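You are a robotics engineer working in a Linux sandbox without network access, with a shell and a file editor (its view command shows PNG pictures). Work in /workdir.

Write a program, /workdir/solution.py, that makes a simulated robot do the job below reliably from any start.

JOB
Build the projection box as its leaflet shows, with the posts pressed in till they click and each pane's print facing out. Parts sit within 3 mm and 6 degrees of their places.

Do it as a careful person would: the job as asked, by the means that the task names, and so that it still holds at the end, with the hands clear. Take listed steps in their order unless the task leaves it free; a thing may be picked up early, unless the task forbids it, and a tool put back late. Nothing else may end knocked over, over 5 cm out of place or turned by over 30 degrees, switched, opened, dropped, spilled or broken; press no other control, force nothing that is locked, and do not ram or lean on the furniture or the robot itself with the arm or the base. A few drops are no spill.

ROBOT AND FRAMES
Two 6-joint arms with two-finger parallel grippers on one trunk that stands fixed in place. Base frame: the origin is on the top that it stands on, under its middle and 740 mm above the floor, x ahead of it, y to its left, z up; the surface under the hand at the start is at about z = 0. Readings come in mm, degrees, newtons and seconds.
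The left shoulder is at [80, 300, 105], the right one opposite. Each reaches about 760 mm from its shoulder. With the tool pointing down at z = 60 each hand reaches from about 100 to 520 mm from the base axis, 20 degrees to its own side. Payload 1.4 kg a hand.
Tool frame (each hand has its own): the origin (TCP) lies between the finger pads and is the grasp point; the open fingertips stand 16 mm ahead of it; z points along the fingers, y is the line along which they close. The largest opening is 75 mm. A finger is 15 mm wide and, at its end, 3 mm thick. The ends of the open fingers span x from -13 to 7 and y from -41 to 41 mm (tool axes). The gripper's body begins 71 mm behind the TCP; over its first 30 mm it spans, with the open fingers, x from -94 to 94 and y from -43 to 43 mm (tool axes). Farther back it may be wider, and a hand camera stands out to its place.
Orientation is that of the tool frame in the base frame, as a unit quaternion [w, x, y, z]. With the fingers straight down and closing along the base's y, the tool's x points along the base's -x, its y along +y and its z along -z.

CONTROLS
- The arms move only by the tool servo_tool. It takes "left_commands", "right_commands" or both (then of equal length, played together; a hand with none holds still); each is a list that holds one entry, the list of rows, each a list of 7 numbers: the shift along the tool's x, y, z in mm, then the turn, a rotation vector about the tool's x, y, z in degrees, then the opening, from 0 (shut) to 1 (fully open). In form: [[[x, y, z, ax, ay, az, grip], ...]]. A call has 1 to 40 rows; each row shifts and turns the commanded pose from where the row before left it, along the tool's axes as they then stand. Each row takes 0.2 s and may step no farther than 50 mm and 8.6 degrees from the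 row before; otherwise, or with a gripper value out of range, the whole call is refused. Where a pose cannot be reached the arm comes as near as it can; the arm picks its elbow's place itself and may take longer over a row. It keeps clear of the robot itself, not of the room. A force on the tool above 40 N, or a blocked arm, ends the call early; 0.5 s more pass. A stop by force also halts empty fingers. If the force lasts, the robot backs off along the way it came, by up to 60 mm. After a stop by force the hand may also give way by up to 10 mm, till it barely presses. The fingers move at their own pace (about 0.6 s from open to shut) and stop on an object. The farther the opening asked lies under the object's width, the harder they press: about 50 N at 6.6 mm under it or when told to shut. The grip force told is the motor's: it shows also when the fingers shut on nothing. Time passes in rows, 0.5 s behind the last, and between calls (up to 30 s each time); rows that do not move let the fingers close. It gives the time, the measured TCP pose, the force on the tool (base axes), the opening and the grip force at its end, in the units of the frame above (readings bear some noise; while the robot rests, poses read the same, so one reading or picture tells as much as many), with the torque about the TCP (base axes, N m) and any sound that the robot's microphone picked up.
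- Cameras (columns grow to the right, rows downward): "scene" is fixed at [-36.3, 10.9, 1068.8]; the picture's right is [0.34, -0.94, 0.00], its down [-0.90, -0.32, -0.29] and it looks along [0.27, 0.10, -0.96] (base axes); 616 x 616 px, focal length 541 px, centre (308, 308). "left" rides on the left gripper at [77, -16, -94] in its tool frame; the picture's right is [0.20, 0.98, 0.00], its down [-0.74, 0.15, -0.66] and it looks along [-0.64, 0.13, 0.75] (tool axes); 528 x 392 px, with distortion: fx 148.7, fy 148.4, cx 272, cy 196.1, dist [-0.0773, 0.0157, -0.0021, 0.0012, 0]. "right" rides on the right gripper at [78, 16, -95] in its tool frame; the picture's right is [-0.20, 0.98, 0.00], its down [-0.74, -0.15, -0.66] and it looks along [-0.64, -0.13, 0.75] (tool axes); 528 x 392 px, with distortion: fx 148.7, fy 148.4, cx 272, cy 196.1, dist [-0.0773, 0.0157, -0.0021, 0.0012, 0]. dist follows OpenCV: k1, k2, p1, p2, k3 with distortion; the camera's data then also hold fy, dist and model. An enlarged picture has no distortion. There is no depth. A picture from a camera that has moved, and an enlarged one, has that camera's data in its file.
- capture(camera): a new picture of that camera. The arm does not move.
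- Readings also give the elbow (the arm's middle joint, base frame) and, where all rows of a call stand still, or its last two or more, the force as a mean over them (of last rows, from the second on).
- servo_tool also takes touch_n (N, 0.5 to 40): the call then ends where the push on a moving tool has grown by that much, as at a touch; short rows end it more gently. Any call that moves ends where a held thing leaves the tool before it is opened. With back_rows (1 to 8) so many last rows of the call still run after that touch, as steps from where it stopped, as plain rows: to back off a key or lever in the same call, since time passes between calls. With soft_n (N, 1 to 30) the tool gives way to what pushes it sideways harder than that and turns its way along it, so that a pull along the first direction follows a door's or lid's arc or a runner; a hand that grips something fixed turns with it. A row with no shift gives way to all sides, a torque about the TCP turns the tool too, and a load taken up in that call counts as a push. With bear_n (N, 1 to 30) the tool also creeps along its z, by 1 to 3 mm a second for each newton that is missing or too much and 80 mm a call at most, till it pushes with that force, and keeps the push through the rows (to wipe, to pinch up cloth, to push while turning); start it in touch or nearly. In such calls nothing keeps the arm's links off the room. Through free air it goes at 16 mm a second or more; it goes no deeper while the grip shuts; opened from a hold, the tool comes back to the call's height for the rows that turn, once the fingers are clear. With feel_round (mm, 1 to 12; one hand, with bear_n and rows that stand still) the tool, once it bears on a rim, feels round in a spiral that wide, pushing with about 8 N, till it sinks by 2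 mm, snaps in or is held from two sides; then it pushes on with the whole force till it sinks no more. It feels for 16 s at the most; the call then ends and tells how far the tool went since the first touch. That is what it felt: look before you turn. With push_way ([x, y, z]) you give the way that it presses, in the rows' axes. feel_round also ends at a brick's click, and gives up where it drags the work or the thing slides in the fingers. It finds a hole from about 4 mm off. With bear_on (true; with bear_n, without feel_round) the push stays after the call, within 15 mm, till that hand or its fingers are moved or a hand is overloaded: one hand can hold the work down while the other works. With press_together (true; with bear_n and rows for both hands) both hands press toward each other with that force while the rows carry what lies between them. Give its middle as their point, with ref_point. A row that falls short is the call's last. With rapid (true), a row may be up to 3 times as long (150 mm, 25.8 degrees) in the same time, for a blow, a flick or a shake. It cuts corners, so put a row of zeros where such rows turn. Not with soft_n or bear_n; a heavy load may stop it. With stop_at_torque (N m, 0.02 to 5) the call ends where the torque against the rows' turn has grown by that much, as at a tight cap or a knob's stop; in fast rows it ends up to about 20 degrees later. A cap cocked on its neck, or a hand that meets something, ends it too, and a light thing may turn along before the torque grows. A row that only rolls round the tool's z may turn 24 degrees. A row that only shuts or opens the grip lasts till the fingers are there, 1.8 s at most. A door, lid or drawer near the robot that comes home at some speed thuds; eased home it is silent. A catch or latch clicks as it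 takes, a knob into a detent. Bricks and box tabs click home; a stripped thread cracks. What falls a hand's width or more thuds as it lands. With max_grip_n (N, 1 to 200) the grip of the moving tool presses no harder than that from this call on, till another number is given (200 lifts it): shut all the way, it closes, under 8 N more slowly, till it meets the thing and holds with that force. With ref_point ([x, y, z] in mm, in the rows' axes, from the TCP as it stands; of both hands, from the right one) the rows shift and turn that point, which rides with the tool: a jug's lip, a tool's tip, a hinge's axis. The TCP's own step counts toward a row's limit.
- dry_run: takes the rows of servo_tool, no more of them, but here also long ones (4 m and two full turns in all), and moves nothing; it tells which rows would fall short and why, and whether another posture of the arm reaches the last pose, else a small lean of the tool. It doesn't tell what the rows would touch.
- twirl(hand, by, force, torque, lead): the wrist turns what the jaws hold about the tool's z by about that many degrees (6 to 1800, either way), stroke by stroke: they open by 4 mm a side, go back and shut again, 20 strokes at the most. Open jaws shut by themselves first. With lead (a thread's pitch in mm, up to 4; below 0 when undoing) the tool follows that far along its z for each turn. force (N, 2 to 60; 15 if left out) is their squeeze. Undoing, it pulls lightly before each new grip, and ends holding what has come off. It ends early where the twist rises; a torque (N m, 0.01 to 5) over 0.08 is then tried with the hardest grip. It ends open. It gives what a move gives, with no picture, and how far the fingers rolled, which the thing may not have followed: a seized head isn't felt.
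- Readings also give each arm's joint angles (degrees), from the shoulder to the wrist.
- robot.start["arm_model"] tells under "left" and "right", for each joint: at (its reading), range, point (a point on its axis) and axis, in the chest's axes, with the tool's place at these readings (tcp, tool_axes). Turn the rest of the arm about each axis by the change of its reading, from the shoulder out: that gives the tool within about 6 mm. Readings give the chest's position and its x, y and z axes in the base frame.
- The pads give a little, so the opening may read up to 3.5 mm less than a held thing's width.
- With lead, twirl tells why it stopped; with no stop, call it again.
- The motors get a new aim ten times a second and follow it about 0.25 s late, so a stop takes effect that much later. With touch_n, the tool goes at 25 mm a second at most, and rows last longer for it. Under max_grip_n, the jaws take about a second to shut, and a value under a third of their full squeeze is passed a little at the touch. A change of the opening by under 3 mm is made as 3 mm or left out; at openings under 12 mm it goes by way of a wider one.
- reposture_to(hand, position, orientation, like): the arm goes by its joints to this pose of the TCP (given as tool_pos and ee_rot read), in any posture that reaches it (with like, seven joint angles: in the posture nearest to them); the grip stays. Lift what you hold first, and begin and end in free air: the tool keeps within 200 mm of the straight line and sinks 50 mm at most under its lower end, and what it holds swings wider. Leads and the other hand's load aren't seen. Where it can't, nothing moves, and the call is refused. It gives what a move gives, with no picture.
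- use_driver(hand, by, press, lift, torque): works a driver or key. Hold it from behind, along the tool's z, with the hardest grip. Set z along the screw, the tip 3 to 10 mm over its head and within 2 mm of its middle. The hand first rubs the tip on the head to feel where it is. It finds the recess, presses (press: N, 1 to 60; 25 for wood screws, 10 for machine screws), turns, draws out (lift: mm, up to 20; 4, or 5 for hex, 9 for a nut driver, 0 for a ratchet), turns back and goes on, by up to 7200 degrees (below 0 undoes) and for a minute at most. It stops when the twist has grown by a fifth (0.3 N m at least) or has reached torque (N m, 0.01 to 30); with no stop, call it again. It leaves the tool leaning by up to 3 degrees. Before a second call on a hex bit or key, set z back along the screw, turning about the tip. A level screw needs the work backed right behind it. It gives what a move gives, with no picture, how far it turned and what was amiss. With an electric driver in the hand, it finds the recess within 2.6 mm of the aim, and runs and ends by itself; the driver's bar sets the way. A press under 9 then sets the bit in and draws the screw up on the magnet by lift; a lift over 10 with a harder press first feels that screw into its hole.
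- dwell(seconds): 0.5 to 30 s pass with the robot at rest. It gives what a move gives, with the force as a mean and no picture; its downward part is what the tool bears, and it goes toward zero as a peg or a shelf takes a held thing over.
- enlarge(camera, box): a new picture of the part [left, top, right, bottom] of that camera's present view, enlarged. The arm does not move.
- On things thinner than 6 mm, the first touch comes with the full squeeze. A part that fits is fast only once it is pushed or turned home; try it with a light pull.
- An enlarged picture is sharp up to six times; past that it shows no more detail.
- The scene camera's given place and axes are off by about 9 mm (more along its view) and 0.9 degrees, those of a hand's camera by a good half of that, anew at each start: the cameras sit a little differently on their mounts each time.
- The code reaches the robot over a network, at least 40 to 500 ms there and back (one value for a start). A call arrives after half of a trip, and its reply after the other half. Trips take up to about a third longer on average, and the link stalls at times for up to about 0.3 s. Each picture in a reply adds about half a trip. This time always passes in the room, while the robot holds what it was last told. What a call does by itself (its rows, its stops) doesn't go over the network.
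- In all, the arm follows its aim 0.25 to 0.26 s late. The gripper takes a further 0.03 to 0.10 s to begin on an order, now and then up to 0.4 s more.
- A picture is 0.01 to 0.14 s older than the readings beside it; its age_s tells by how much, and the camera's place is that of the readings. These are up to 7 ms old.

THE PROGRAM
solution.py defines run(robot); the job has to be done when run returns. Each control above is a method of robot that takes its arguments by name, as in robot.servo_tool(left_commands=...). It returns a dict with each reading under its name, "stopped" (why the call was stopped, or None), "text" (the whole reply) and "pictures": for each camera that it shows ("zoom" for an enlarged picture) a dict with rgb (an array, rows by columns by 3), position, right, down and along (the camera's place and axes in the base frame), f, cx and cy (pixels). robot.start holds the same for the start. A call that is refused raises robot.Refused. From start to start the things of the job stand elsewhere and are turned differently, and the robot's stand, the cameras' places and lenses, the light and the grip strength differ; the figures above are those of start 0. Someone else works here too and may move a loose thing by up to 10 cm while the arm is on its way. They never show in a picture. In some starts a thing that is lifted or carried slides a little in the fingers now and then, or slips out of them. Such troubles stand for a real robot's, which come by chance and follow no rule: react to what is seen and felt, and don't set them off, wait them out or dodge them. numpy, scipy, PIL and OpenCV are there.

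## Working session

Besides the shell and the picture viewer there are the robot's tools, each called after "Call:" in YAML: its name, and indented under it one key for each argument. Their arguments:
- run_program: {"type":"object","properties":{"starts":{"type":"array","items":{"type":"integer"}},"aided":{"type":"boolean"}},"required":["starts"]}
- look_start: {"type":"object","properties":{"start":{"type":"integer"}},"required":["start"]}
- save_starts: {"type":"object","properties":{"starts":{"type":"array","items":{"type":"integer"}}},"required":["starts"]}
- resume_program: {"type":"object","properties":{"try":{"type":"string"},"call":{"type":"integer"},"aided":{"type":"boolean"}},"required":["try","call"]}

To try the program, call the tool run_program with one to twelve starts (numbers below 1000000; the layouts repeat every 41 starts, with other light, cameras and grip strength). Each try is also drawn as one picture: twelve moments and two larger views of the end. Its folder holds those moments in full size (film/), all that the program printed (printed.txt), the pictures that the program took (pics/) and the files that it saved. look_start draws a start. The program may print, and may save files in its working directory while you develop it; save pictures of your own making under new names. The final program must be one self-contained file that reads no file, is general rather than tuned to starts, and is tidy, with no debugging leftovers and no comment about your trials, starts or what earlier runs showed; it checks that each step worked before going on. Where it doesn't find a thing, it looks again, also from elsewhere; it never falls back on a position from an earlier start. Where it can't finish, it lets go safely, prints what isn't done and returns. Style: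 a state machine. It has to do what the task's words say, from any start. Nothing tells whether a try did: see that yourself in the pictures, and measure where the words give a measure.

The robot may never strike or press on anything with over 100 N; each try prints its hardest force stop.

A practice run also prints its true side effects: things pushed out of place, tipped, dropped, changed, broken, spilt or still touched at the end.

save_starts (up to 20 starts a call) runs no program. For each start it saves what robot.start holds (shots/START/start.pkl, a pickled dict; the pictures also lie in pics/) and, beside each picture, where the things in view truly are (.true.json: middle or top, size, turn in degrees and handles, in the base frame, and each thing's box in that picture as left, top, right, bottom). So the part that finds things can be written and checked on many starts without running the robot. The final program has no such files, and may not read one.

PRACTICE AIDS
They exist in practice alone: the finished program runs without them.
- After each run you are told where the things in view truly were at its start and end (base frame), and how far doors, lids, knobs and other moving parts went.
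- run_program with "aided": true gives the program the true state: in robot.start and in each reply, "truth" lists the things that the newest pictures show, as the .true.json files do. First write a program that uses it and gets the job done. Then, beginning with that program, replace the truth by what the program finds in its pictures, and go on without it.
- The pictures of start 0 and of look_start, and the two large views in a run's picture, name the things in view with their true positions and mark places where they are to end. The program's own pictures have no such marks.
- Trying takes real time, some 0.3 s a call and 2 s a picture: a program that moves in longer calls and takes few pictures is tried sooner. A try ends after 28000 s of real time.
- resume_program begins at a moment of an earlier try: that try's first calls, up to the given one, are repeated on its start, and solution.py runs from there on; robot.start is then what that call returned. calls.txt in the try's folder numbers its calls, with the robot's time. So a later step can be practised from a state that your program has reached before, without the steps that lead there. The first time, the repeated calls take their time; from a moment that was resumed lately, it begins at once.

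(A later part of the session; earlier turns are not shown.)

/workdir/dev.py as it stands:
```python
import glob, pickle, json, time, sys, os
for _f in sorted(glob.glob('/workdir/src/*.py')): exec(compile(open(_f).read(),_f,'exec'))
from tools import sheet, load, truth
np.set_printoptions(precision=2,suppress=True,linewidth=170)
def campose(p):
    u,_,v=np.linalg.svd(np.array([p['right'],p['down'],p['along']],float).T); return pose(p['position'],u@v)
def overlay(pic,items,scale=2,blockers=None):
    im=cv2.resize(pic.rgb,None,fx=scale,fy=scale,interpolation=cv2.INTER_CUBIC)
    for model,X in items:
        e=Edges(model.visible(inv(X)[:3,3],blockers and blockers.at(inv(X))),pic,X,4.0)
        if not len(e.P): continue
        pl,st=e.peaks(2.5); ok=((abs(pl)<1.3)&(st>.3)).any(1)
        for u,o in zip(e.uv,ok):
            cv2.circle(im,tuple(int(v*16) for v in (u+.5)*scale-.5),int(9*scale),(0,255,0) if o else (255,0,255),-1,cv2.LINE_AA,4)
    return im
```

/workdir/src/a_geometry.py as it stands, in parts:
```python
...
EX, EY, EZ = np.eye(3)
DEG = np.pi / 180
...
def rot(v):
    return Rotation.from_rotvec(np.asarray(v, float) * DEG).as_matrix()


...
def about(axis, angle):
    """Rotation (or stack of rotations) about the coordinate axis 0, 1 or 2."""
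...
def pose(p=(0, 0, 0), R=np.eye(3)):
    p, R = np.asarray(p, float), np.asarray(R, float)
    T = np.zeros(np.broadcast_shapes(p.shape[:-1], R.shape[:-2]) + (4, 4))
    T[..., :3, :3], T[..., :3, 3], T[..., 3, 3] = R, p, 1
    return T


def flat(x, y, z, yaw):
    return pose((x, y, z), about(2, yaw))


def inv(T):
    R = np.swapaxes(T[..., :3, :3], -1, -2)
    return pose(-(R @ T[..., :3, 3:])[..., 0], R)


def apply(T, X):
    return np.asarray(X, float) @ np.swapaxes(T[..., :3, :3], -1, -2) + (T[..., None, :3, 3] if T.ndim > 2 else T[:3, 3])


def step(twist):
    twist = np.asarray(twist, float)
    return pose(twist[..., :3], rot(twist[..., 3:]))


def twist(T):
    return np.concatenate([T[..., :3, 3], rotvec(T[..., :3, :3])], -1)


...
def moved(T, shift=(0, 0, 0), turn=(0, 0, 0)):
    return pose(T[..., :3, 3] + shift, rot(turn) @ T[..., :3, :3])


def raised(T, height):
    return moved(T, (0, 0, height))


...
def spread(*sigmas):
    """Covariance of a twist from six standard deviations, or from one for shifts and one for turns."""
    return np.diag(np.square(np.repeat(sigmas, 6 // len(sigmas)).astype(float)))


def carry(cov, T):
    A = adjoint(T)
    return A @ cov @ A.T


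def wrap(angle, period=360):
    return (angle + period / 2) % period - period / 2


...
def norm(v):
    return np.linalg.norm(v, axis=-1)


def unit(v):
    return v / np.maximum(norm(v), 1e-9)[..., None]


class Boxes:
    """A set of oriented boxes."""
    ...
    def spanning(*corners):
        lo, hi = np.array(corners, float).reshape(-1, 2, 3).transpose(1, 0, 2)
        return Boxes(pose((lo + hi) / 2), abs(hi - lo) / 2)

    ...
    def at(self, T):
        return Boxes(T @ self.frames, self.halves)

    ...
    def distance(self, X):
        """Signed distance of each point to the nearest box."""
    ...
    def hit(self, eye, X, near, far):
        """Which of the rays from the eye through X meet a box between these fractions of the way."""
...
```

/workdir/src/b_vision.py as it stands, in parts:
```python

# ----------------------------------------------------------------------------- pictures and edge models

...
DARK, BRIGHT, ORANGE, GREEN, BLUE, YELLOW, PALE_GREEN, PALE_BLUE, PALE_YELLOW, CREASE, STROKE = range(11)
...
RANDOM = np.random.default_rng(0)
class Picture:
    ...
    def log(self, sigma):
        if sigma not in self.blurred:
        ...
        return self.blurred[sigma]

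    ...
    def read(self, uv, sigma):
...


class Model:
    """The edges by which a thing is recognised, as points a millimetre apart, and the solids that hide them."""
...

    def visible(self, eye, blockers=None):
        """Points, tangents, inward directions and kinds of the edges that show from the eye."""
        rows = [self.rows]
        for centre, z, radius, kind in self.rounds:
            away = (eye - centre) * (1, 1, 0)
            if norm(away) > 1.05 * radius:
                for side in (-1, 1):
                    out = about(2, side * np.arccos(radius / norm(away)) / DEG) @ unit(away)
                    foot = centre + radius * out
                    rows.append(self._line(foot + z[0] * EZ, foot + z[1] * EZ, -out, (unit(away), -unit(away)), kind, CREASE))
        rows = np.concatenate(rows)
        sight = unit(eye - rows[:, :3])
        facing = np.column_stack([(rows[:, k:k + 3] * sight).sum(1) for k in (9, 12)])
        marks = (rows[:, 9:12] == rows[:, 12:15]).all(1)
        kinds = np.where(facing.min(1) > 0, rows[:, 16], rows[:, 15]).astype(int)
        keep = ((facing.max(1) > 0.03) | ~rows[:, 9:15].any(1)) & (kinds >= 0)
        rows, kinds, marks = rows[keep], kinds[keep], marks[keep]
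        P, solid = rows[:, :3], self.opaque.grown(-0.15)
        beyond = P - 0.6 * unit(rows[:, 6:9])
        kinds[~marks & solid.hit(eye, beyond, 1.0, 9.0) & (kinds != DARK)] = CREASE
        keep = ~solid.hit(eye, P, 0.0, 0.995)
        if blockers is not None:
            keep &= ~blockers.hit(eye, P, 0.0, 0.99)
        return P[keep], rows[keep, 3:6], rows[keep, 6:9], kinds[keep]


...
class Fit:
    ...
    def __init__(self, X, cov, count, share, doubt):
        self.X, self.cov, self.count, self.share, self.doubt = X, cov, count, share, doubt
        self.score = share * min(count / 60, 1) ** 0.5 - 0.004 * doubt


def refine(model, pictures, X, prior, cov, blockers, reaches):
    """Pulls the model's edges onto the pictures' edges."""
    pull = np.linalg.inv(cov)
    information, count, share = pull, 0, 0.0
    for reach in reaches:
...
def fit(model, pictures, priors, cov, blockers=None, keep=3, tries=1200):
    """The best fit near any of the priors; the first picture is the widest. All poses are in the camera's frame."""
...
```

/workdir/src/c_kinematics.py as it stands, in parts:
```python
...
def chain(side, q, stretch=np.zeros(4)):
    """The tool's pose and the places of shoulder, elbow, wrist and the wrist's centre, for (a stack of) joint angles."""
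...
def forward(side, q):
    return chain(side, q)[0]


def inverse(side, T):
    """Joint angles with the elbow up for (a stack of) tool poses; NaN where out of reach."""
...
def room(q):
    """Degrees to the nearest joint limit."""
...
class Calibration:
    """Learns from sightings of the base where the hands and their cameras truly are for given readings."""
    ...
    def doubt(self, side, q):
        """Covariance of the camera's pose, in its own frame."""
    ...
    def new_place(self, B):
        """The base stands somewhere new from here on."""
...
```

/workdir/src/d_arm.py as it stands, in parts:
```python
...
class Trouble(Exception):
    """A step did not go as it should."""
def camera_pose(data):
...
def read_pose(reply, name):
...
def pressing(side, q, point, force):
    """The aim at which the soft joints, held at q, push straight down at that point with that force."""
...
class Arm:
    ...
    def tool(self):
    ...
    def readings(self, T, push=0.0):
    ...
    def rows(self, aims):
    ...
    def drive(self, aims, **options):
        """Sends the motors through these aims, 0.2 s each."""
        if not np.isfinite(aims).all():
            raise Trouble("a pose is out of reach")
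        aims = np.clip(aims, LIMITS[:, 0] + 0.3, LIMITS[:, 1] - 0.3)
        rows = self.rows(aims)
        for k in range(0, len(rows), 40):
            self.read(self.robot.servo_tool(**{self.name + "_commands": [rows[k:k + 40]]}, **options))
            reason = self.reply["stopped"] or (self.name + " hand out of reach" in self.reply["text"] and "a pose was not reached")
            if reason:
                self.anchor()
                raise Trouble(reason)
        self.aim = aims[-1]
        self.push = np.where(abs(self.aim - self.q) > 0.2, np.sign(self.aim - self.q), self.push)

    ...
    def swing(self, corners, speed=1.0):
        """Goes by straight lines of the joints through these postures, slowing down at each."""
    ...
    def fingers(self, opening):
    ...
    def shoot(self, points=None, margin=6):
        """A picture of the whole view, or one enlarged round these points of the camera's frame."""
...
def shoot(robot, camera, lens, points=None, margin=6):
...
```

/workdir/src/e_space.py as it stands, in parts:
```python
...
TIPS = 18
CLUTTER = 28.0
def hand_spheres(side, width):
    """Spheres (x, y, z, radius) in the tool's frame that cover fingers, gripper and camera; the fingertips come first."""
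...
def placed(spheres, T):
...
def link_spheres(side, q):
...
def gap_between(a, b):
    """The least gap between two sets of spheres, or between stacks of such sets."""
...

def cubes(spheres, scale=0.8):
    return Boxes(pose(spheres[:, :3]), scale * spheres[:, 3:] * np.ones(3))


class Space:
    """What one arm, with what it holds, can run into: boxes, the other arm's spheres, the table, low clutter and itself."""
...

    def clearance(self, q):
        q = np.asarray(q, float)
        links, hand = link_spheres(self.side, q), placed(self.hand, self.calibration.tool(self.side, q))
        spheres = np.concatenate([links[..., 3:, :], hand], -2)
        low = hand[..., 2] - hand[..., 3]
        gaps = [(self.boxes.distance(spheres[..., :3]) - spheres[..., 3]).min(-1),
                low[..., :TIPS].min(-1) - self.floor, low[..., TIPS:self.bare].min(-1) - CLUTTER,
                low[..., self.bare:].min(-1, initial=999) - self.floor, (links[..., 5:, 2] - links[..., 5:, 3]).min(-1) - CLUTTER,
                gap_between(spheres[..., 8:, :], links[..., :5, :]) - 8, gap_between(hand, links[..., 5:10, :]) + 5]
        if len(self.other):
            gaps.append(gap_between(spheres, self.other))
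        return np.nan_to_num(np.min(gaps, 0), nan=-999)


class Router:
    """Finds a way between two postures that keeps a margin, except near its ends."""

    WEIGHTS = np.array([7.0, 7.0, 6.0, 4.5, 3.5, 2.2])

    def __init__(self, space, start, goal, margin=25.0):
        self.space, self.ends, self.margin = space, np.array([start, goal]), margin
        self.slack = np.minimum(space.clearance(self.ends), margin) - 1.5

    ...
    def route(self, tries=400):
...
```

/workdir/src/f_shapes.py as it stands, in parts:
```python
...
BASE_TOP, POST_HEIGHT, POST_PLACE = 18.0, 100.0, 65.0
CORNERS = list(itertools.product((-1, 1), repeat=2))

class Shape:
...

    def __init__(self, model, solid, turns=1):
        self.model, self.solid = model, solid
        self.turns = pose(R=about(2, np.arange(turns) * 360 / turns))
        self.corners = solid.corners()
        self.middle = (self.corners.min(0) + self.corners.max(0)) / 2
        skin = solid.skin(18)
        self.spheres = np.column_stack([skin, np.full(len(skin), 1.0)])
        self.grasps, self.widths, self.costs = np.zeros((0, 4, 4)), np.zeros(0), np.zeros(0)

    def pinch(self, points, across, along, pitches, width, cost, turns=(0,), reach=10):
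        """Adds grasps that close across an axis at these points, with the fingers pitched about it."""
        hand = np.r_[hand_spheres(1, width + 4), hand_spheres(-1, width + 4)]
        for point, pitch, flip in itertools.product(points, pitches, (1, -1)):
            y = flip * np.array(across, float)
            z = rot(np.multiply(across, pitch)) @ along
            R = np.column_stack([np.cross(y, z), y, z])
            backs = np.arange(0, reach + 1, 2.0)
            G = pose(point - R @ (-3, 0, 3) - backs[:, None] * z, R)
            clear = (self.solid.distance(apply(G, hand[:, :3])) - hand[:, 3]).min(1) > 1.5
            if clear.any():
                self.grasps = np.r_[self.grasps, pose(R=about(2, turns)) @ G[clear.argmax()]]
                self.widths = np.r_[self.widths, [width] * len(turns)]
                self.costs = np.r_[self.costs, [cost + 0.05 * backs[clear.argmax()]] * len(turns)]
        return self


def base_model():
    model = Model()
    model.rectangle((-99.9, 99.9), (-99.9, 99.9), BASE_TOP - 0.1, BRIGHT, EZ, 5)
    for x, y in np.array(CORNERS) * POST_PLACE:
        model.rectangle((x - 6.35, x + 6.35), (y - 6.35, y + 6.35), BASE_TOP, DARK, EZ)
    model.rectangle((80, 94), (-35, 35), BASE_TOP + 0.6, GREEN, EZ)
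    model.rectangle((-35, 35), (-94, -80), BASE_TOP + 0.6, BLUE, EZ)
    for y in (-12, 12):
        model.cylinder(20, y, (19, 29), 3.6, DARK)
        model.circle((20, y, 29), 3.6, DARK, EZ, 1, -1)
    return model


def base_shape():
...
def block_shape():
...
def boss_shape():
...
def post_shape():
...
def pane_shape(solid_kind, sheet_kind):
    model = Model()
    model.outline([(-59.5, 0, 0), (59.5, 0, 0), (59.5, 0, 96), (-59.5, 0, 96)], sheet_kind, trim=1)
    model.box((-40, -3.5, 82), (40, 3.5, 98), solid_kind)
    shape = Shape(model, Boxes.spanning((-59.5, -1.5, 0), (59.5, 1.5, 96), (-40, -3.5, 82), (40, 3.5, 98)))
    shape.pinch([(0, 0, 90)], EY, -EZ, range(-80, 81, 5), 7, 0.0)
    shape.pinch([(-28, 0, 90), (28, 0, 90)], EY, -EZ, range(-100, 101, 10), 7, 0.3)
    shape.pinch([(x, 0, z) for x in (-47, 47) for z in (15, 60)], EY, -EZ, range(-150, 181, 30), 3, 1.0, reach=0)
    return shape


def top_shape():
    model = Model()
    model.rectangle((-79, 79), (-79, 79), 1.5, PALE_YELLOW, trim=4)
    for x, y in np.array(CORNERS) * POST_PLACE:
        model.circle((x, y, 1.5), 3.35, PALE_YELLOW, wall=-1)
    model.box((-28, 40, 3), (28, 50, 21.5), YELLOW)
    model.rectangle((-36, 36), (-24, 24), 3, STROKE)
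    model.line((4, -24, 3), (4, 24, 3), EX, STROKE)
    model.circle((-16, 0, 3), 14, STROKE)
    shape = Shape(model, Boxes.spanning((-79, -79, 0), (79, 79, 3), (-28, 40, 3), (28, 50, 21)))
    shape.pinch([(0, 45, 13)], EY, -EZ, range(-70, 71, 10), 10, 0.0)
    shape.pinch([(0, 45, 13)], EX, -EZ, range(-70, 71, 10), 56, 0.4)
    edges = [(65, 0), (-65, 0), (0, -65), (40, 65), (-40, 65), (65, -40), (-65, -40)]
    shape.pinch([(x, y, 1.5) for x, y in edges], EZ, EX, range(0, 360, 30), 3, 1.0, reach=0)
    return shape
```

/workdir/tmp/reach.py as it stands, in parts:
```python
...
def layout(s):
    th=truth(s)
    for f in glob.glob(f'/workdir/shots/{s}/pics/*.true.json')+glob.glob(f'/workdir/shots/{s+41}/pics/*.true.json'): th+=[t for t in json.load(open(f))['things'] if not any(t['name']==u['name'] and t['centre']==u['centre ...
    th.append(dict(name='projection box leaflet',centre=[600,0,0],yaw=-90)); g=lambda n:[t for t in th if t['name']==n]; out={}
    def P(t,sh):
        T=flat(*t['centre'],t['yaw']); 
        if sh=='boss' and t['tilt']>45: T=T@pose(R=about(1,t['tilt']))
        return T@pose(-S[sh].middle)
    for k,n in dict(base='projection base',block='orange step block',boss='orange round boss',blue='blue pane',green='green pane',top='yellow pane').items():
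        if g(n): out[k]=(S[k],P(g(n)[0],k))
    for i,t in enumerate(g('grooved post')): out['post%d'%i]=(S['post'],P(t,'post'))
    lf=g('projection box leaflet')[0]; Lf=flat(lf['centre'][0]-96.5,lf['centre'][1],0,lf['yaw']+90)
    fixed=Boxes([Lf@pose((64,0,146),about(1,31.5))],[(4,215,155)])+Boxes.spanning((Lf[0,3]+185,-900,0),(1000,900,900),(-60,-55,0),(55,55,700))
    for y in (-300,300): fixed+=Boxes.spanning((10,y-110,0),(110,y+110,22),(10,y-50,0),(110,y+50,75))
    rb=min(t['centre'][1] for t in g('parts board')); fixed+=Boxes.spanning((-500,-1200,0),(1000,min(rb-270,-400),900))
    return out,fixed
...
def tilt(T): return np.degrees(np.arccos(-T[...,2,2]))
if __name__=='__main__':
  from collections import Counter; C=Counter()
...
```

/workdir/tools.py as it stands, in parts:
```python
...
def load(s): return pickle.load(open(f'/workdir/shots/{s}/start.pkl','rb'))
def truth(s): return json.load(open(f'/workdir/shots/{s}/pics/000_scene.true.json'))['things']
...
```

```bash
cd /workdir; python3 - <<'EOF'
s=open('src/b_vision.py').read()
s=s.replace('''    def visible(self, eye, blockers=None):''','''    def join(self, other, T):
        """Adds another model that stands upright at T."""
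        turned = (other.rows[:, 3:15].reshape(-1, 4, 3) @ T[:3, :3].T).reshape(-1, 12)
        self.rows = np.r_[self.rows, np.column_stack([apply(T, other.rows[:, :3]), turned, other.rows[:, 15:]])]
        self.rounds += [(apply(T, centre), *rest) for centre, *rest in other.rounds]
        self.opaque += other.opaque.at(T)

    def visible(self, eye, blockers=None):''')
s=s.replace('''        self.score = share * min(count / 60, 1) ** 0.5 - 0.004 * doubt
''','''        self.score = share * min(count / 60, 1) ** 0.5 - 0.004 * doubt

    def error(self):
        """The covariance with what the edges' residuals do not tell: above all, distance is less sure."""
        ray = np.r_[inv(self.X)[:3, 3], 0, 0, 0]
        return 3 * self.cov + spread(0.2, 0.25) + np.outer(ray, ray) * 0.007 ** 2
''')
open('src/b_vision.py','w').write(s)
s=open('src/a_geometry.py').read()
s=s.replace('''def wrap(angle''','''def fuse(A, cov_a, B, cov_b):
    """Two estimates of a pose made one."""
    gain = cov_a @ np.linalg.inv(cov_a + cov_b)
    return A @ step(gain @ twist(inv(A) @ B)), cov_a - gain @ cov_a


def wrap(angle''')
open('src/a_geometry.py','w').write(s)
s=open('src/f_shapes.py').read()
s=s.replace('''    def __init__(self, model, solid, turns=1):
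        self.model, self.solid = model, solid''','''    def __init__(self, model, solid, turns=1, face=(0, 0, 0)):
        self.model, self.solid, self.face = model, solid, np.array(face, float)''')
s=s.replace('''        self.grasps, self.widths, self.costs = np.zeros((0, 4, 4)), np.zeros(0), np.zeros(0)
''','''        self.grasps, self.widths, self.costs, self.ways = np.zeros((0, 4, 4)), np.zeros(0), np.zeros(0), np.zeros(0)

    def clearance(self, G, width):
        hand = np.r_[hand_spheres(1, width), hand_spheres(-1, width)[-3:]]
        return (self.solid.distance(apply(G, hand[:, :3])) - hand[:, 3]).min(-1)
''')
a=s.index('    def pinch('); b=s.index('def base_model')
s=s[:a]+'''    def pinch(self, points, across, along, pitches, width, cost, turns=(0,), leeway=10):
        """Adds grasps that close across an axis at these points, with the fingers pitched about it.
        A grasp's way is how far the hand backs off to be well clear of the part."""
        backs, ways = np.arange(0, leeway + 1, 2.0), np.arange(30, 81, 5.0)
        for point, pitch, flip in itertools.product(points, pitches, (1, -1)):
            y = flip * np.array(across, float)
            z = rot(np.multiply(across, pitch)) @ along
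            R = np.column_stack([np.cross(y, z), y, z])
            options = pose(point - R @ (-3, 0, 3) - backs[:, None] * z, R)
            clear = self.clearance(options, width + 4) > 1.5
            if clear.any():
                G = options[clear.argmax()]
                away = np.minimum(*(self.clearance(G @ backed(ways), w) for w in (0, width + RELEASE))) > 12
                self.grasps = np.r_[self.grasps, pose(R=about(2, turns)) @ G]
                self.widths = np.r_[self.widths, [width] * len(turns)]
                self.costs = np.r_[self.costs, [cost + 0.05 * backs[clear.argmax()]] * len(turns)]
                self.ways = np.r_[self.ways, [ways[away.argmax() if away.any() else -1]] * len(turns)]


def backed(way):
    return pose(-np.asarray(way, float)[..., None] * EZ)


'''+s[b:]
s=s.replace('reach=0','leeway=0').replace('CORNERS = list','APPROACH, RELEASE = 26.0, 14.0\nCORNERS = list')
s=s.replace("(-40, -3.5, 82), (40, 3.5, 98)))\n","(-40, -3.5, 82), (40, 3.5, 98)), face=EY)\n").replace("(-28, 40, 3), (28, 50, 21)))\n","(-28, 40, 3), (28, 50, 21)), face=EZ)\n")
open('src/f_shapes.py','w').write(s)
s=open('src/e_space.py').read()
a=s.index('    def clearance(self, q)'); b=s.index('class Router')
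s=s[:a]+'''    def clearance(self, q):
        q = np.nan_to_num(q, nan=90.0)
        links, hand = link_spheres(self.side, q), placed(self.hand, self.calibration.tool(self.side, q))
        spheres = np.concatenate([links[..., 3:, :], hand], -2)
        low = hand[..., 2] - hand[..., 3]
        gaps = [(self.boxes.distance(spheres[..., :3]) - spheres[..., 3]).min(-1), own_gap(links, hand),
                low[..., :TIPS].min(-1) - self.floor, low[..., TIPS:self.bare].min(-1) - CLUTTER,
                low[..., self.bare:].min(-1, initial=999) - self.floor, (links[..., 5:, 2] - links[..., 5:, 3]).min(-1) - CLUTTER]
        if len(self.other):
            gaps.append(gap_between(spheres, self.other))
        return np.min(gaps, 0)


'''+s[b:]
s=s.replace('''def cubes(''','''def own_gap(links, hand):
    """How far hand and wrist keep from their own arm."""
    return np.minimum(gap_between(np.concatenate([links[..., 11:, :], hand], -2), links[..., :5, :]) - 8,
                      gap_between(hand, links[..., 5:10, :]) + 5)


def cubes(''')
open('src/e_space.py','w').write(s)
EOF
cat > src/g_cell.py <<'EOF'


# ----------------------------------------------------------------------------- what stands where

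PARK = {1: np.array([-25.0, -35, 95, 60, 90, 0]), -1: np.array([-3.0, -35, 95, 60, 90, 0])}
IN_HAND = spread(3, 0.8, 3, 0.8, 3, 0.8)


class Lost(Trouble):
    """A thing is not where it was thought to be."""


class Thing:
    """A part. Loose, it lies at T with covariance cov; mounted, it has a seat in the base's frame."""

    def __init__(self, name, shape):
        self.name, self.shape = name, shape
        self.T = self.cov = self.seat = None


class Seat:
    """A place on the base: the part's pose there, how deep it sinks in, the points that go in first, and the push it needs."""

    def __init__(self, name, T, depth, entries, forces=(6,), clicks=False):
        self.name, self.T, self.depth, self.entries = name, T, depth, np.array(entries, float)
        self.forces, self.clicks, self.thing = forces, clicks, None


class Cell:
    """The arms and the things round them."""

    def __init__(self, robot):
        self.robot, start = robot, robot.start
        self.calibration = Calibration({side: inv(read_pose(start, name)) @ camera_pose(start["pictures"][name])
                                        for name, side in SIDES.items()})
        self.arms = [Arm(robot, name, self.calibration) for name in SIDES]
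        self.base, post = Thing("base", base_shape()), post_shape()
        self.things = [self.base, Thing("block", block_shape()), Thing("boss", boss_shape()), *(Thing("post", post) for _ in CORNERS),
                       Thing("blue pane", pane_shape(BLUE, PALE_BLUE)), Thing("green pane", pane_shape(GREEN, PALE_GREEN)),
                       Thing("top", top_shape())]
        self.base.seat = np.eye(4)
        self.stand = Boxes.spanning((-60, -55, 0), (55, 55, 800))
        for y in (-300, 300):
            self.stand += Boxes.spanning((10, y - 110, 0), (110, y + 110, 22), (10, y - 50, 0), (110, y + 50, 70))
        self.room = Boxes()

    def other(self, arm):
        return self.arms[arm is self.arms[0]]

    def place_of(self, thing):
        for arm in self.arms:
            if arm.load is thing:
                return arm.tool @ arm.hold
        return self.calibration.base() @ thing.seat if thing.seat is not None and self.calibration.places else thing.T

    def standing(self, skip):
        held = [arm.load for arm in self.arms]
        places = [(thing, self.place_of(thing)) for thing in self.things if thing not in held and thing not in skip]
        return [(thing, T) for thing, T in places if T is not None]

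    def boxes(self, skip=()):
        return sum((thing.shape.solid.at(T) for thing, T in self.standing(skip)), self.stand + self.room)

    def carried(self, arm):
        return np.zeros((0, 4)) if arm.load is None else placed(arm.load.shape.spheres, arm.hold)

    def spheres(self, arm, q=None, width=None, loaded=True):
        """An arm's spheres in a posture; its links are counted thicker, so that the other arm keeps off them."""
        q = arm.q if q is None else q
        hand = np.r_[hand_spheres(arm.side, arm.width if width is None else width), self.carried(arm)[:None if loaded else 0]]
        return np.concatenate([link_spheres(arm.side, q) + (0, 0, 0, 8), placed(hand, self.calibration.tool(arm.side, q))], -2)

    def space(self, arm, width=None, alone=False):
        other = np.zeros((0, 4)) if alone else self.spheres(self.other(arm))
        return Space(arm.side, self.calibration, self.boxes(), other, max(arm.width, width or 0), self.carried(arm), 18.0)

    def assembly(self):
        model = Model()
        for thing in self.things:
            if thing.seat is not None:
                model.join(thing.shape.model, thing.seat)
        return model

    def screens(self, eye, skip):
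        """All that can hide something from an arm's camera, in that camera's frame."""
        other = self.other(eye)
        boxes = cubes(self.spheres(other, loaded=False)) + cubes(np.delete(self.spheres(eye, loaded=False), [-1, -2], 0))
        for thing in self.things:
            if thing not in skip and self.place_of(thing) is not None:
                boxes += thing.shape.model.opaque.at(self.place_of(thing))
        return (boxes + self.stand).at(inv(eye.camera))

    # ------------------------------------------------------------------------- moving about

    def travel(self, arm, q, opening=None):
        """Takes an arm to a posture, clear of everything; the other arm makes room if it has to."""
        if room(q) < 0.5:
            raise Trouble("a pose is out of reach")
        for _ in range(2):
            space = self.space(arm, opening)
            path = Router(space, arm.q, q).route() if space.clearance(q) > 0 else None
            if path is not None:
                arm.opening = arm.opening if opening is None else opening
                return arm.swing(path, 0.8 if arm.load else 1.0)
            if not self.park(self.other(arm)):
                break
        raise Trouble("no free way for the " + arm.name + " arm")

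    def park(self, arm):
        """Tells whether the arm has moved."""
        if abs(arm.q - PARK[arm.side]).max() < 3:
            return False
        path = Router(self.space(arm), arm.q, PARK[arm.side]).route()
        if path is not None:
            arm.swing(path)
        return path is not None

    def postures(self, arm, count=30000):
        """Random postures with the hand over the table, and their cameras' poses."""
        q = RANDOM.uniform((-70, -55, 15, -70, 15, -108), (125, 75, 165, 80, 165, 108), (count, 6))
        T = forward(arm.side, q)
        q = q[(T[:, 2, 3] > 70) & (T[:, 2, 3] < 520) & (T[:, 0, 3] > 80) & (T[:, 0, 3] < 600)]
        return q, self.calibration.tool(arm.side, q) @ arm.mount

    def viewpoint(self, arm, points, distance, dislike=lambda rays: 0.0, skip=(), avoid=np.zeros((0, 4))):
        """A free posture from which the camera has these points in plain view."""
        q, C = self.postures(arm)
        middle = points.mean(0)
        seen = apply(inv(C), middle[None])[:, 0]
        rays = unit(middle - C[:, :3, 3])
        costs = dislike(rays) + abs(np.log(norm(seen) / distance)) * 2.5 + norm((q - arm.q) * Router.WEIGHTS) / 1200 \
            + np.maximum(np.arccos(unit(seen) @ unit(np.array([0, -0.55, 1]))) / DEG - 14, 0) / 12
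        order = np.argsort(costs)[:400]
        space = self.space(arm)
        space.other = np.r_[space.other, avoid]
        order = order[space.clearance(q[order]) > 30][:50]
        screens = sum((thing.shape.model.opaque.at(T) for thing, T in self.standing(skip)),
                      self.stand + cubes(self.spheres(self.other(arm), loaded=False)))
        hand = np.r_[hand_spheres(arm.side, arm.width)[:-2], self.carried(arm) + (0, 0, 0, 8)]
        for k in order:
            own = cubes(placed(hand, C[k] @ inv(arm.mount)))
            costs[k] += 4 * (screens + own).hit(C[k, :3, 3], points, 0.0, 0.97).mean()
        if not len(order):
            raise Trouble("no place to look from")
        return q[order[costs[order].argmin()]]

    # ------------------------------------------------------------------------- measuring

    def shaken(self, arm, X):
        """What the doubt about the camera's pose adds to the doubt about a thing at X in its frame."""
        return carry(self.calibration.doubt(arm.side, arm.q), inv(X))

    def sight(self, arm, thing, T, cov):
        """Measures a thing that is expected at T, and notes its place."""
        X = inv(arm.camera) @ T
        picture = arm.shoot(apply(X, thing.shape.corners), 14)
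        found = fit(thing.shape.model, [picture], [X], cov + self.shaken(arm, X), self.screens(arm, [thing]), tries=2500)
        note("sight", thing.name, arm, picture, thing.shape.model, X, found)
        if found.share < 0.45 or found.count < 25:
            raise Lost("the " + thing.name + " is not where it was")
        thing.T, thing.cov = arm.camera @ found.X, found.error()
        return found

    def in_hand(self, arm, pictures=None, looseness=1.0):
        """Measures how the held part sits in the fingers."""
        thing, X = arm.load, inv(arm.mount) @ arm.hold
        pictures = pictures or [arm.shoot(apply(X, thing.shape.corners), 12)]
        cov = carry(IN_HAND * looseness ** 2, inv(arm.hold))
        found = fit(thing.shape.model, pictures, [X], cov, self.screens(arm, [thing]), tries=2500)
        note("in hand", thing.name, arm, pictures[0], thing.shape.model, X, found)
        if found.share < 0.4:
            return cov
        arm.hold = arm.mount @ found.X
        return found.error()

    def base_in(self, arm, pictures):
        """The fit of the base, with all that is mounted on it, in an arm's pictures."""
        X, model = inv(arm.camera) @ self.calibration.base(), self.assembly()
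        cov = self.shaken(arm, X) + spread(2, 2, 0.3, 0.1, 0.1, 0.8)
        found = fit(model, pictures, [X], cov, self.screens(arm, [t for t in self.things if t.seat is not None]), tries=2000)
        note("base", "", arm, pictures[0], model, X, found)
        if found.share < 0.5 or found.count < 60:
            raise Lost("the base is not where it was")
        return found

    def pictures_of(self, arm, thing, Z, seat, close):
        """The base and a part at Z in one picture; if close, a second one of where the two meet."""
        X = inv(arm.camera) @ self.calibration.base()
        pictures = [arm.shoot(apply(X, np.r_[self.base.shape.corners, apply(Z, thing.shape.corners)]), 8)]
        if close:
            entries = apply(raised(seat.T, seat.depth), seat.entries)
            pictures.append(arm.shoot(apply(X, (entries[:, None] + 24 * np.r_[np.eye(3), -np.eye(3)]).reshape(-1, 3)), 0))
        return pictures

    def over_base(self, arm, thing, Z, cov, seat, close=True):
        """Measures a part that is expected at Z in the base's frame. Gives None if it does not show there."""
        pictures = self.pictures_of(arm, thing, Z, seat, close)
        base = self.base_in(arm, pictures)
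        X = base.X @ Z
        found = fit(thing.shape.model, pictures, [X], cov, self.screens(arm, [thing]), tries=2500)
        note("over base", thing.name, arm, pictures[-1], thing.shape.model, X, found)
        if found.share < 0.4 or found.count < 25:
            return None
        return inv(base.X) @ found.X, found.error()
EOF
cat > src/h_plan.py <<'EOF'


# ----------------------------------------------------------------------------- choosing grasps and hand-overs

HAND_OVER_COST = 2.5


def tightness(value, least, scale):
    return np.where(value > least, 2.0 * np.exp(-(np.maximum(value, least) - least) / scale), np.inf)


class Plan:
    """The hands and grasps by which a part passes from where it is to its seat; the meetings are its poses at the hand-overs."""

    def __init__(self, thing, seat, cost, holds, meetings, turn):
        self.thing, self.seat, self.cost, self.holds, self.meetings, self.turn = thing, seat, cost, holds, meetings, turn


class Planner:
    """Finds the cheapest chain of grasps for a part; a hand-over is worked out only once it lies on the best chain."""

    def __init__(self, cell, thing):
        self.cell, self.thing, self.shape = cell, thing, thing.shape
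        self.boxes = cell.boxes([thing])
        self.meetings, self.pools = {}, {}

    def space(self, arm, width, other=np.zeros((0, 4)), floor=0.0, load=np.zeros((0, 4))):
        return Space(arm.side, self.cell.calibration, self.boxes, other, min(width, OPENING), load, floor)

    def rate(self, arm, T, heights, spare, floor, grasps):
        """The costs of holding the part by these grasps at heights over T, and of coming to it or leaving it at T."""
        shape = self.shape
        tools = [raised(T, h) @ grasps for h in heights] + [T @ grasps @ backed(shape.ways * f) for f in (0.5, 1)]
        q = arm.readings(np.stack(tools, 1))
        costs = tightness(room(q).min(1), 3, 4)
        for width in np.unique(shape.widths):
            some = np.isfinite(costs) & (shape.widths == width)
            if some.any():
                costs[some] += tightness(self.space(arm, width + spare, floor=floor).clearance(q[some]).min(1), 1.5, 4)
        return costs + shape.costs, q

    def pick_costs(self, arm):
        floor = max(apply(self.thing.T, self.shape.corners)[:, 2].min() - 4, 0)
        return self.rate(arm, self.thing.T, (0, LIFT), APPROACH, min(floor, 8), self.shape.grasps)[0]

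    def seat_costs(self, arm, seat, grasps):
        """The costs of mounting the part by each grasp, and the best of the part's like turns for each."""
        costs = []
        for turn in self.shape.turns:
            T = self.cell.calibration.base() @ seat.T @ turn
            cost, q = self.rate(arm, T, (0, seat.depth / 2, seat.depth + RISE), RELEASE, 0.0, grasps)
            cost += 0.012 * np.arccos(np.clip(-grasps[:, 2, 2], -1, 1)) / DEG + 3 * (self.shape.costs > 0.9)
            some = np.isfinite(cost)
            if seat.clicks and some.any():
                aims = pressing(arm.side, q[some, 0], inv(grasps[some])[:, :3, 3], seat.forces[-1])
                hand = placed(hand_spheres(arm.side, 20), forward(arm.side, aims))
                cost[some] += tightness(room(aims), 0, 2) + tightness(own_gap(link_spheres(arm.side, aims), hand), 5, 5)
            costs.append(cost)
        return np.min(costs, 0), np.argmin(costs, 0)

    def pass_costs(self, giver, grasps):
        """A first guess of the cost of a hand-over from each grasp to each other one."""
        shape, count = self.shape, len(grasps)
        hands = [np.array([placed(hand_spheres(side, w + RELEASE)[::1], G) for G, w in zip(all_grasps, shape.widths)])
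                 for side, all_grasps in ((giver.side, grasps), (-giver.side, shape.grasps))]
        facing = grasps[:, :3, 2] @ shape.grasps[:, :3, 2].T
        gaps = np.zeros((count, count))
        for k, row in enumerate(facing < 0.65):
            if row.any():
                gaps[k, row] = gap_between(hands[1][row], hands[0][k])
        return HAND_OVER_COST + tightness(gaps, 6, 6) + 0.8 * abs(facing + 0.3) + shape.costs

    def meeting(self, giver, G, k):
        """The cost of passing the part from the giver's grasp G to the other hand's grasp k, and the part's pose for it."""
        taker, shape, calibration = self.cell.other(giver), self.shape, self.cell.calibration
        if giver.side not in self.pools:
            q = RANDOM.uniform((0, -45, 25, -75, 15, -105), (100, 50, 160, 75, 165, 105), (60000, 6))
            near = abs(forward(giver.side, q)[:, :3, 3] - (330, 0, 300)) < (110, 190, 100)
            q = q[near.all(1)][:5000]
            self.pools[giver.side] = q, calibration.tool(giver.side, q)
        q, tools = self.pools[giver.side]
        across = inv(G) @ shape.grasps[k]
        rough = room(inverse(taker.side, tools @ across) - calibration.values[taker.side][:6])
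        best = np.argsort(-np.minimum(rough, room(q)))[:12]
        best = best[rough[best] > 5]
        ways = np.array([0, 0.5, 1])
        coming = taker.readings((tools[best] @ across)[:, None] @ backed(ways * (shape.ways[k] + 10)))
        leaving = giver.readings(tools[best][:, None] @ backed(ways * 50))
        costs = tightness(np.minimum(room(coming), room(leaving)).min(1), 4, 5)
        width = min(shape.widths[k] + APPROACH, OPENING)
        for n in np.flatnonzero(np.isfinite(costs)):
            T = tools[best[n]] @ inv(G)
            held = self.cell.spheres(giver, leaving[n, 0], 20, False), self.cell.spheres(taker, coming[n, 0], width, False)
            close = min(self.space(taker, width, held[0]).clearance(coming[n]).min(), self.space(giver, 30, held[1]).clearance(leaving[n]).min())
            wide = min(self.space(taker, width, floor=120).clearance(coming[n]).min(), self.space(giver, 30, floor=120).clearance(leaving[n]).min(),
                       self.boxes.distance(apply(T, shape.corners)).min())
            costs[n] += tightness(close, 5, 6) + tightness(wide, 22, 10)
        if not np.isfinite(costs).any():
            return np.inf, None
        return costs.min(), tools[best[costs.argmin()]] @ inv(G)

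    def plan(self, seat, limit=np.inf):
        """The best plan that costs less than the limit, or None."""
        cell, shape = self.cell, self.shape
        holder = next((arm for arm in cell.arms if arm.load is self.thing), None)
        grasps = [shape.grasps.copy() for _ in cell.arms]
        starts = [np.full(len(shape.grasps), np.inf) if holder else self.pick_costs(arm) for arm in cell.arms]
        if holder:
            grasps[cell.arms.index(holder)][holder.grasp] = inv(holder.hold)
            starts[cell.arms.index(holder)][holder.grasp] = 0.0
        ends, turns = zip(*(self.seat_costs(arm, seat, G) for arm, G in zip(cell.arms, grasps)))
        passes = None
        for _ in range(500):
            cost, holds = self.cheapest(starts, passes, ends)
            if passes is None and min(cost, limit) > np.min(starts) + np.min(ends) + HAND_OVER_COST:
                passes = [self.pass_costs(arm, G) for arm, G in zip(cell.arms, grasps)]
                continue
            if not cost < limit:
                return None
            links = [(a, i, k) for (a, i), (_, k) in zip(holds, holds[1:])]
            fresh = [link for link in links if link not in self.meetings]
            if not fresh:
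                a, k = holds[-1]
                return Plan(self.thing, seat, cost, [(cell.arms[a], k) for a, k in holds],
                            [self.meetings[link][1] for link in links], shape.turns[turns[a][k]])
            for a, i, k in fresh:
                self.meetings[a, i, k] = self.meeting(cell.arms[a], grasps[a][i], k)
                passes[a][i, k] += max(self.meetings[a, i, k][0] - 1.5, 0)
        return None

    @staticmethod
    def cheapest(starts, passes, ends):
        """The cheapest chain of (arm, grasp) with at most three hand-overs."""
        best = np.inf, []
        for first in (0, 1):
            arm, costs, trail = first, starts[first], []
            for _ in range(4 if passes else 1):
                k = int((costs + ends[arm]).argmin())
                if costs[k] + ends[arm][k] < best[0]:
                    holds = [(arm, k)]
                    for before in trail[::-1]:
                        holds.insert(0, (1 - holds[0][0], int(before[holds[0][1]])))
                    best = costs[k] + ends[arm][k], holds
                if passes:
                    table = costs[:, None] + passes[arm]
                    trail.append(table.argmin(0))
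                    arm, costs = 1 - arm, table.min(0)
        return best
EOF
sed -i 's/^APPROACH, RELEASE = 26.0, 14.0/APPROACH, RELEASE = 26.0, 14.0\nLIFT, RISE = 45.0, 22.0/' src/f_shapes.py
cat > tmp/plantest.py <<'EOF'
import sys; sys.path.insert(0,'/workdir')
from dev import *
def note(*a): pass
class Fake:
    def __init__(s,k): s.start=load(k)
def alltruth(s):
    th=truth(s)
    for f in glob.glob(f'/workdir/shots/{s}/pics/*.true.json')+glob.glob(f'/workdir/shots/{s+41}/pics/*.true.json'): th+=[t for t in json.load(open(f))['things'] if not any(t['name']==u['name'] and norm(np.subtract(t['centre'],u['centre']))<10 for u in th)]
    return th
NAMES={'base':'projection base','block':'orange step block','boss':'orange round boss','post':'grooved post','blue pane':'blue pane','green pane':'green pane','top':'yellow pane'}
def from_truth(cell,th):
    th=list(th)
    for t in cell.things:
        c=[u for u in th if u['name']==NAMES[t.name]]
        if not c: continue
        u=c[0]; th.remove(u); T=flat(*u['centre'],u['yaw'])
        if t.name=='boss' and u['tilt']>45: T=T@pose(R=about(1,u['tilt']))
        t.T=T@pose(-t.shape.middle); t.cov=carry(spread(4,4,3,*[1+u['tilt']*.7]*2,2),pose(t.shape.middle))
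    cell.calibration.new_place(cell.base.T)
    lf=([u for u in th if 'leaflet' in u['name']]+[dict(centre=[600,0,0],yaw=-90)])[0]; Lf=flat(lf['centre'][0]-96.5,lf['centre'][1],0,lf['yaw']+90)
    rb=min(t['centre'][1] for t in th if t['name']=='parts board')
    cell.room=Boxes([Lf@pose((64,0,146),about(1,31.5))],[(4,215,155)])+Boxes.spanning((Lf[0,3]+185,-900,0),(1000,900,900),(-500,-1200,0),(1000,min(rb-270,-400),900))
def seats():
    return [Seat('block',flat(0,0,18,0),12,[(20,-12,0),(20,12,0)]),Seat('boss',flat(-16,0,40,0),18,[(0,0,-18)])]+[Seat('post',flat(65*x,65*y,18,0),12,[(0,0,-12)],(8,16,24,32),True) for x,y in CORNERS]+[Seat('blue pane',flat(0,-65,18,0),100,[(-59,0,0),(59,0,0)]),Seat('green pane',flat(65,0,18,90),100,[(-59,0,0),(59,0,0)]),Seat('top',flat(0,0,118,0),12,[(65*x,65*y,0) for x,y in CORNERS])]
if __name__=='__main__':
  for s in map(int,sys.argv[1:]):
    cell=Cell(Fake(s)); from_truth(cell,alltruth(s)); line='%2d'%s
    for seat in seats():
        t0=time.time(); best=None
        for t in cell.things:
            if t.name==seat.name and t.seat is None and t.T is not None:
                best=Planner(cell,t).plan(seat,best.cost if best else np.inf) or best
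        if best is None: line+=' %s:NONE'%seat.name[:2]; t=[t for t in cell.things if t.name==seat.name and t.seat is None][0]; t.seat=seat.T; continue
        line+=' %s:%s%.1f'%(seat.name[:2],''.join(a.name[0].upper() for a,k in best.holds),best.cost)+('(%ds)'%(time.time()-t0) if time.time()-t0>3 else '')
        best.thing.seat=seat.T
    print(line,flush=True)
EOF
(python3 tmp/plantest.py $(seq 0 2 40) > tmp/p0.txt 2>&1 & python3 tmp/plantest.py $(seq 1 2 39) > tmp/p1.txt 2>&1; wait); sort -n tmp/p0.txt tmp/p1.txt
```

```text
 0 bl:L0.5 bo:L1.9 po:R0.7 po:L0.5 po:R0.7 po:LRL6.2 bl:R0.5 gr:LRL9.0 to:L2.3
 1 bl:L0.5 bo:NONE po:R1.3 po:L1.1 po:R0.6 po:LRL6.2 bl:L0.4 gr:RLR7.3 to:L1.5
 2 bl:L0.5 bo:L0.8 po:L0.4 po:L0.4 po:L0.5 po:L2.0 bl:LRL7.0 gr:LRL7.1 to:L1.2
 3 bl:L0.3 bo:L2.4 po:R0.7 po:L0.5 po:R0.6 po:R2.4 bl:L0.7 gr:NONE to:L2.3
 4 bl:L0.6 bo:LR6.4 po:L0.4 po:R0.7 po:L3.1 po:RLR7.9 bl:LRL7.0 gr:LRL7.7 to:L3.7
 5 bl:L0.6 bo:L1.0 po:L0.5 po:L0.6 po:R0.8 po:L1.3 bl:LR5.8 gr:R4.6 to:L2.3
 6 bl:L1.4 bo:L0.7 po:L0.4 po:R0.5 po:R1.2 po:RLR7.2 bl:LRL7.0 gr:LRL7.7 to:L2.8
 7 bl:L0.5 bo:RL5.0 po:L0.4 po:R0.6 po:R1.0 po:R1.9 bl:LRL7.1 gr:RLR8.9 to:L1.3
 8 bl:L0.7 bo:L1.9 po:R0.4 po:L0.4 po:R0.8 po:LRL6.2 bl:L0.4 gr:RLR7.4 to:L1.3
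 9 bl:L0.9 bo:R1.4 po:R0.3 po:R0.3 po:R1.1 po:NONE bl:RLR7.0 gr:RLRL10.1 to:RLR8.0
10 bl:L0.6 bo:L1.9 po:L0.3 po:L1.3 po:R1.8 po:LRL6.2 bl:L0.4 gr:RLR7.4 to:L1.2
11 bl:L0.2 bo:L1.1 po:L0.4 po:L0.4 po:L0.4 po:L0.5 bl:LRL7.2 gr:R2.4 to:L1.3
12 bl:L0.1 bo:NONE po:L0.4 po:L0.5 po:L3.2 po:R2.2 bl:LRL7.0 gr:R1.8 to:L1.2
13 bl:L0.2 bo:L0.8 po:L0.3 po:L0.3 po:R0.8 po:L1.7 bl:LRL7.1 gr:R0.5 to:L1.2
14 bl:L0.2 bo:LR5.3 po:L0.3 po:R0.4 po:L0.8 po:NONE bl:RLR7.1 gr:LRL7.3 to:L2.7
15 bl:RLR7.3 bo:L2.0 po:L0.4 po:R0.7 po:L0.6 po:R0.8 bl:NONE gr:RLR7.7 to:L1.1
16 bl:L0.5 bo:L1.2 po:L0.3 po:L0.4 po:R1.5 po:R1.4 bl:LRL7.1 gr:R0.5 to:L1.2
17 bl:R0.8 bo:R2.2 po:R0.3 po:R0.3 po:R0.7 po:RLR8.3 bl:RLR7.0 gr:RLRL10.1 to:R1.3
18 bl:L0.2 bo:NONE po:R0.7 po:L0.4 po:L0.5 po:LRL6.2 bl:R0.8 gr:L0.6 to:L2.4
19 bl:L0.2 bo:L1.1 po:L0.3 po:L0.4 po:R0.7 po:R0.4 bl:LRL7.1 gr:R0.5 to:L1.4
20 bl:L0.1 bo:L0.7 po:L0.3 po:R0.4 po:L0.8 po:RLR7.7 bl:RLR7.1 gr:LRL7.1 to:LRL8.3
21 bl:L0.3 bo:L1.0 po:L0.4 po:L0.4 po:L0.4 po:L0.7 bl:LRL8.0 gr:LRL7.0 to:L1.6
22 bl:R0.5 bo:L1.9 po:R0.6 po:R0.6 po:R0.6 po:R3.3 bl:RLR9.7 gr:R1.5 to:LRL8.1
23 bl:L0.1 bo:L0.8 po:L0.3 po:L0.4 po:L0.5 po:LRL6.7 bl:LRL7.0 gr:R1.0 to:LRL7.9
24 bl:RLR7.0 bo:L1.9 po:L0.5 po:R0.8 po:L0.8 po:R0.9 bl:L0.8 gr:RLR7.7 to:LRL7.7
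25 bl:L0.9 bo:L2.2 po:L0.3 po:L1.4 po:L0.5 po:L0.7 bl:L0.8 gr:LRL7.2 to:L1.3
26 bl:L0.2 bo:L1.9 po:L0.3 po:L0.4 po:L0.4 po:L0.5 bl:L0.6 gr:LRL7.1 to:L1.3
27 bl:L0.5 bo:L0.7 po:L0.3 po:L0.4 po:LRL6.6 po:L0.8 bl:LRL7.0 gr:L0.6 to:L1.4
28 bl:L0.1 bo:L0.7 po:L0.3 po:L0.4 po:RLR7.1 po:L3.7 bl:R0.9 gr:L1.3 to:L2.1
29 bl:L0.6 bo:L0.8 po:R0.9 po:L0.3 po:L0.4 po:LRL6.2 bl:R0.6 gr:L0.6 to:L2.0
30 bl:R1.0 bo:R1.3 po:R0.3 po:R0.7 po:R0.3 po:R0.5 bl:R2.2 gr:RLR7.0 to:LRL8.5
31 bl:L0.6 bo:R0.9 po:R0.3 po:R0.3 po:R0.4 po:LRL9.1 bl:RLR8.8 gr:RLR7.4 to:R2.8
32 bl:L0.5 bo:L0.8 po:L0.3 po:L0.3 po:L0.4 po:L0.7 bl:LRL7.1 gr:LRL7.1 to:LRL8.0
33 bl:R0.2 bo:RLR7.5 po:R0.3 po:R4.0 po:R0.3 po:R0.6 bl:RL4.9 gr:RLR7.0 to:NONE
34 bl:L0.5 bo:L2.3 po:R0.7 po:L0.4 po:R0.8 po:LRL6.2 bl:L0.4 gr:RLR7.1 to:L3.2
35 bl:R0.2 bo:L2.0 po:R0.3 po:R0.4 po:R0.3 po:R0.7 bl:RLR7.0 gr:R0.5 to:R2.6
36 bl:L3.1 bo:L0.8 po:L0.3 po:L0.4 po:R0.6 po:R0.5 bl:LRL7.1 gr:R0.5 to:L2.1
37 bl:L0.4 bo:L0.8 po:L0.4 po:L0.4 po:L0.4 po:L1.7 bl:RLR7.8 gr:LRL7.0 to:L1.6
38 bl:L2.3 bo:L0.8 po:L0.3 po:L0.4 po:R0.5 po:L0.5 bl:LRL7.0 gr:R0.5 to:L1.5
39 bl:L0.7 bo:L4.5 po:L0.4 po:L0.4 po:L0.5 po:L2.7 bl:RLR7.6 gr:LRL7.0 to:L2.0
40 bl:R1.2 bo:R1.2 po:R0.3 po:R0.3 po:R0.4 po:R1.0 bl:RL5.5 gr:RLR7.1 to:R2.2
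```

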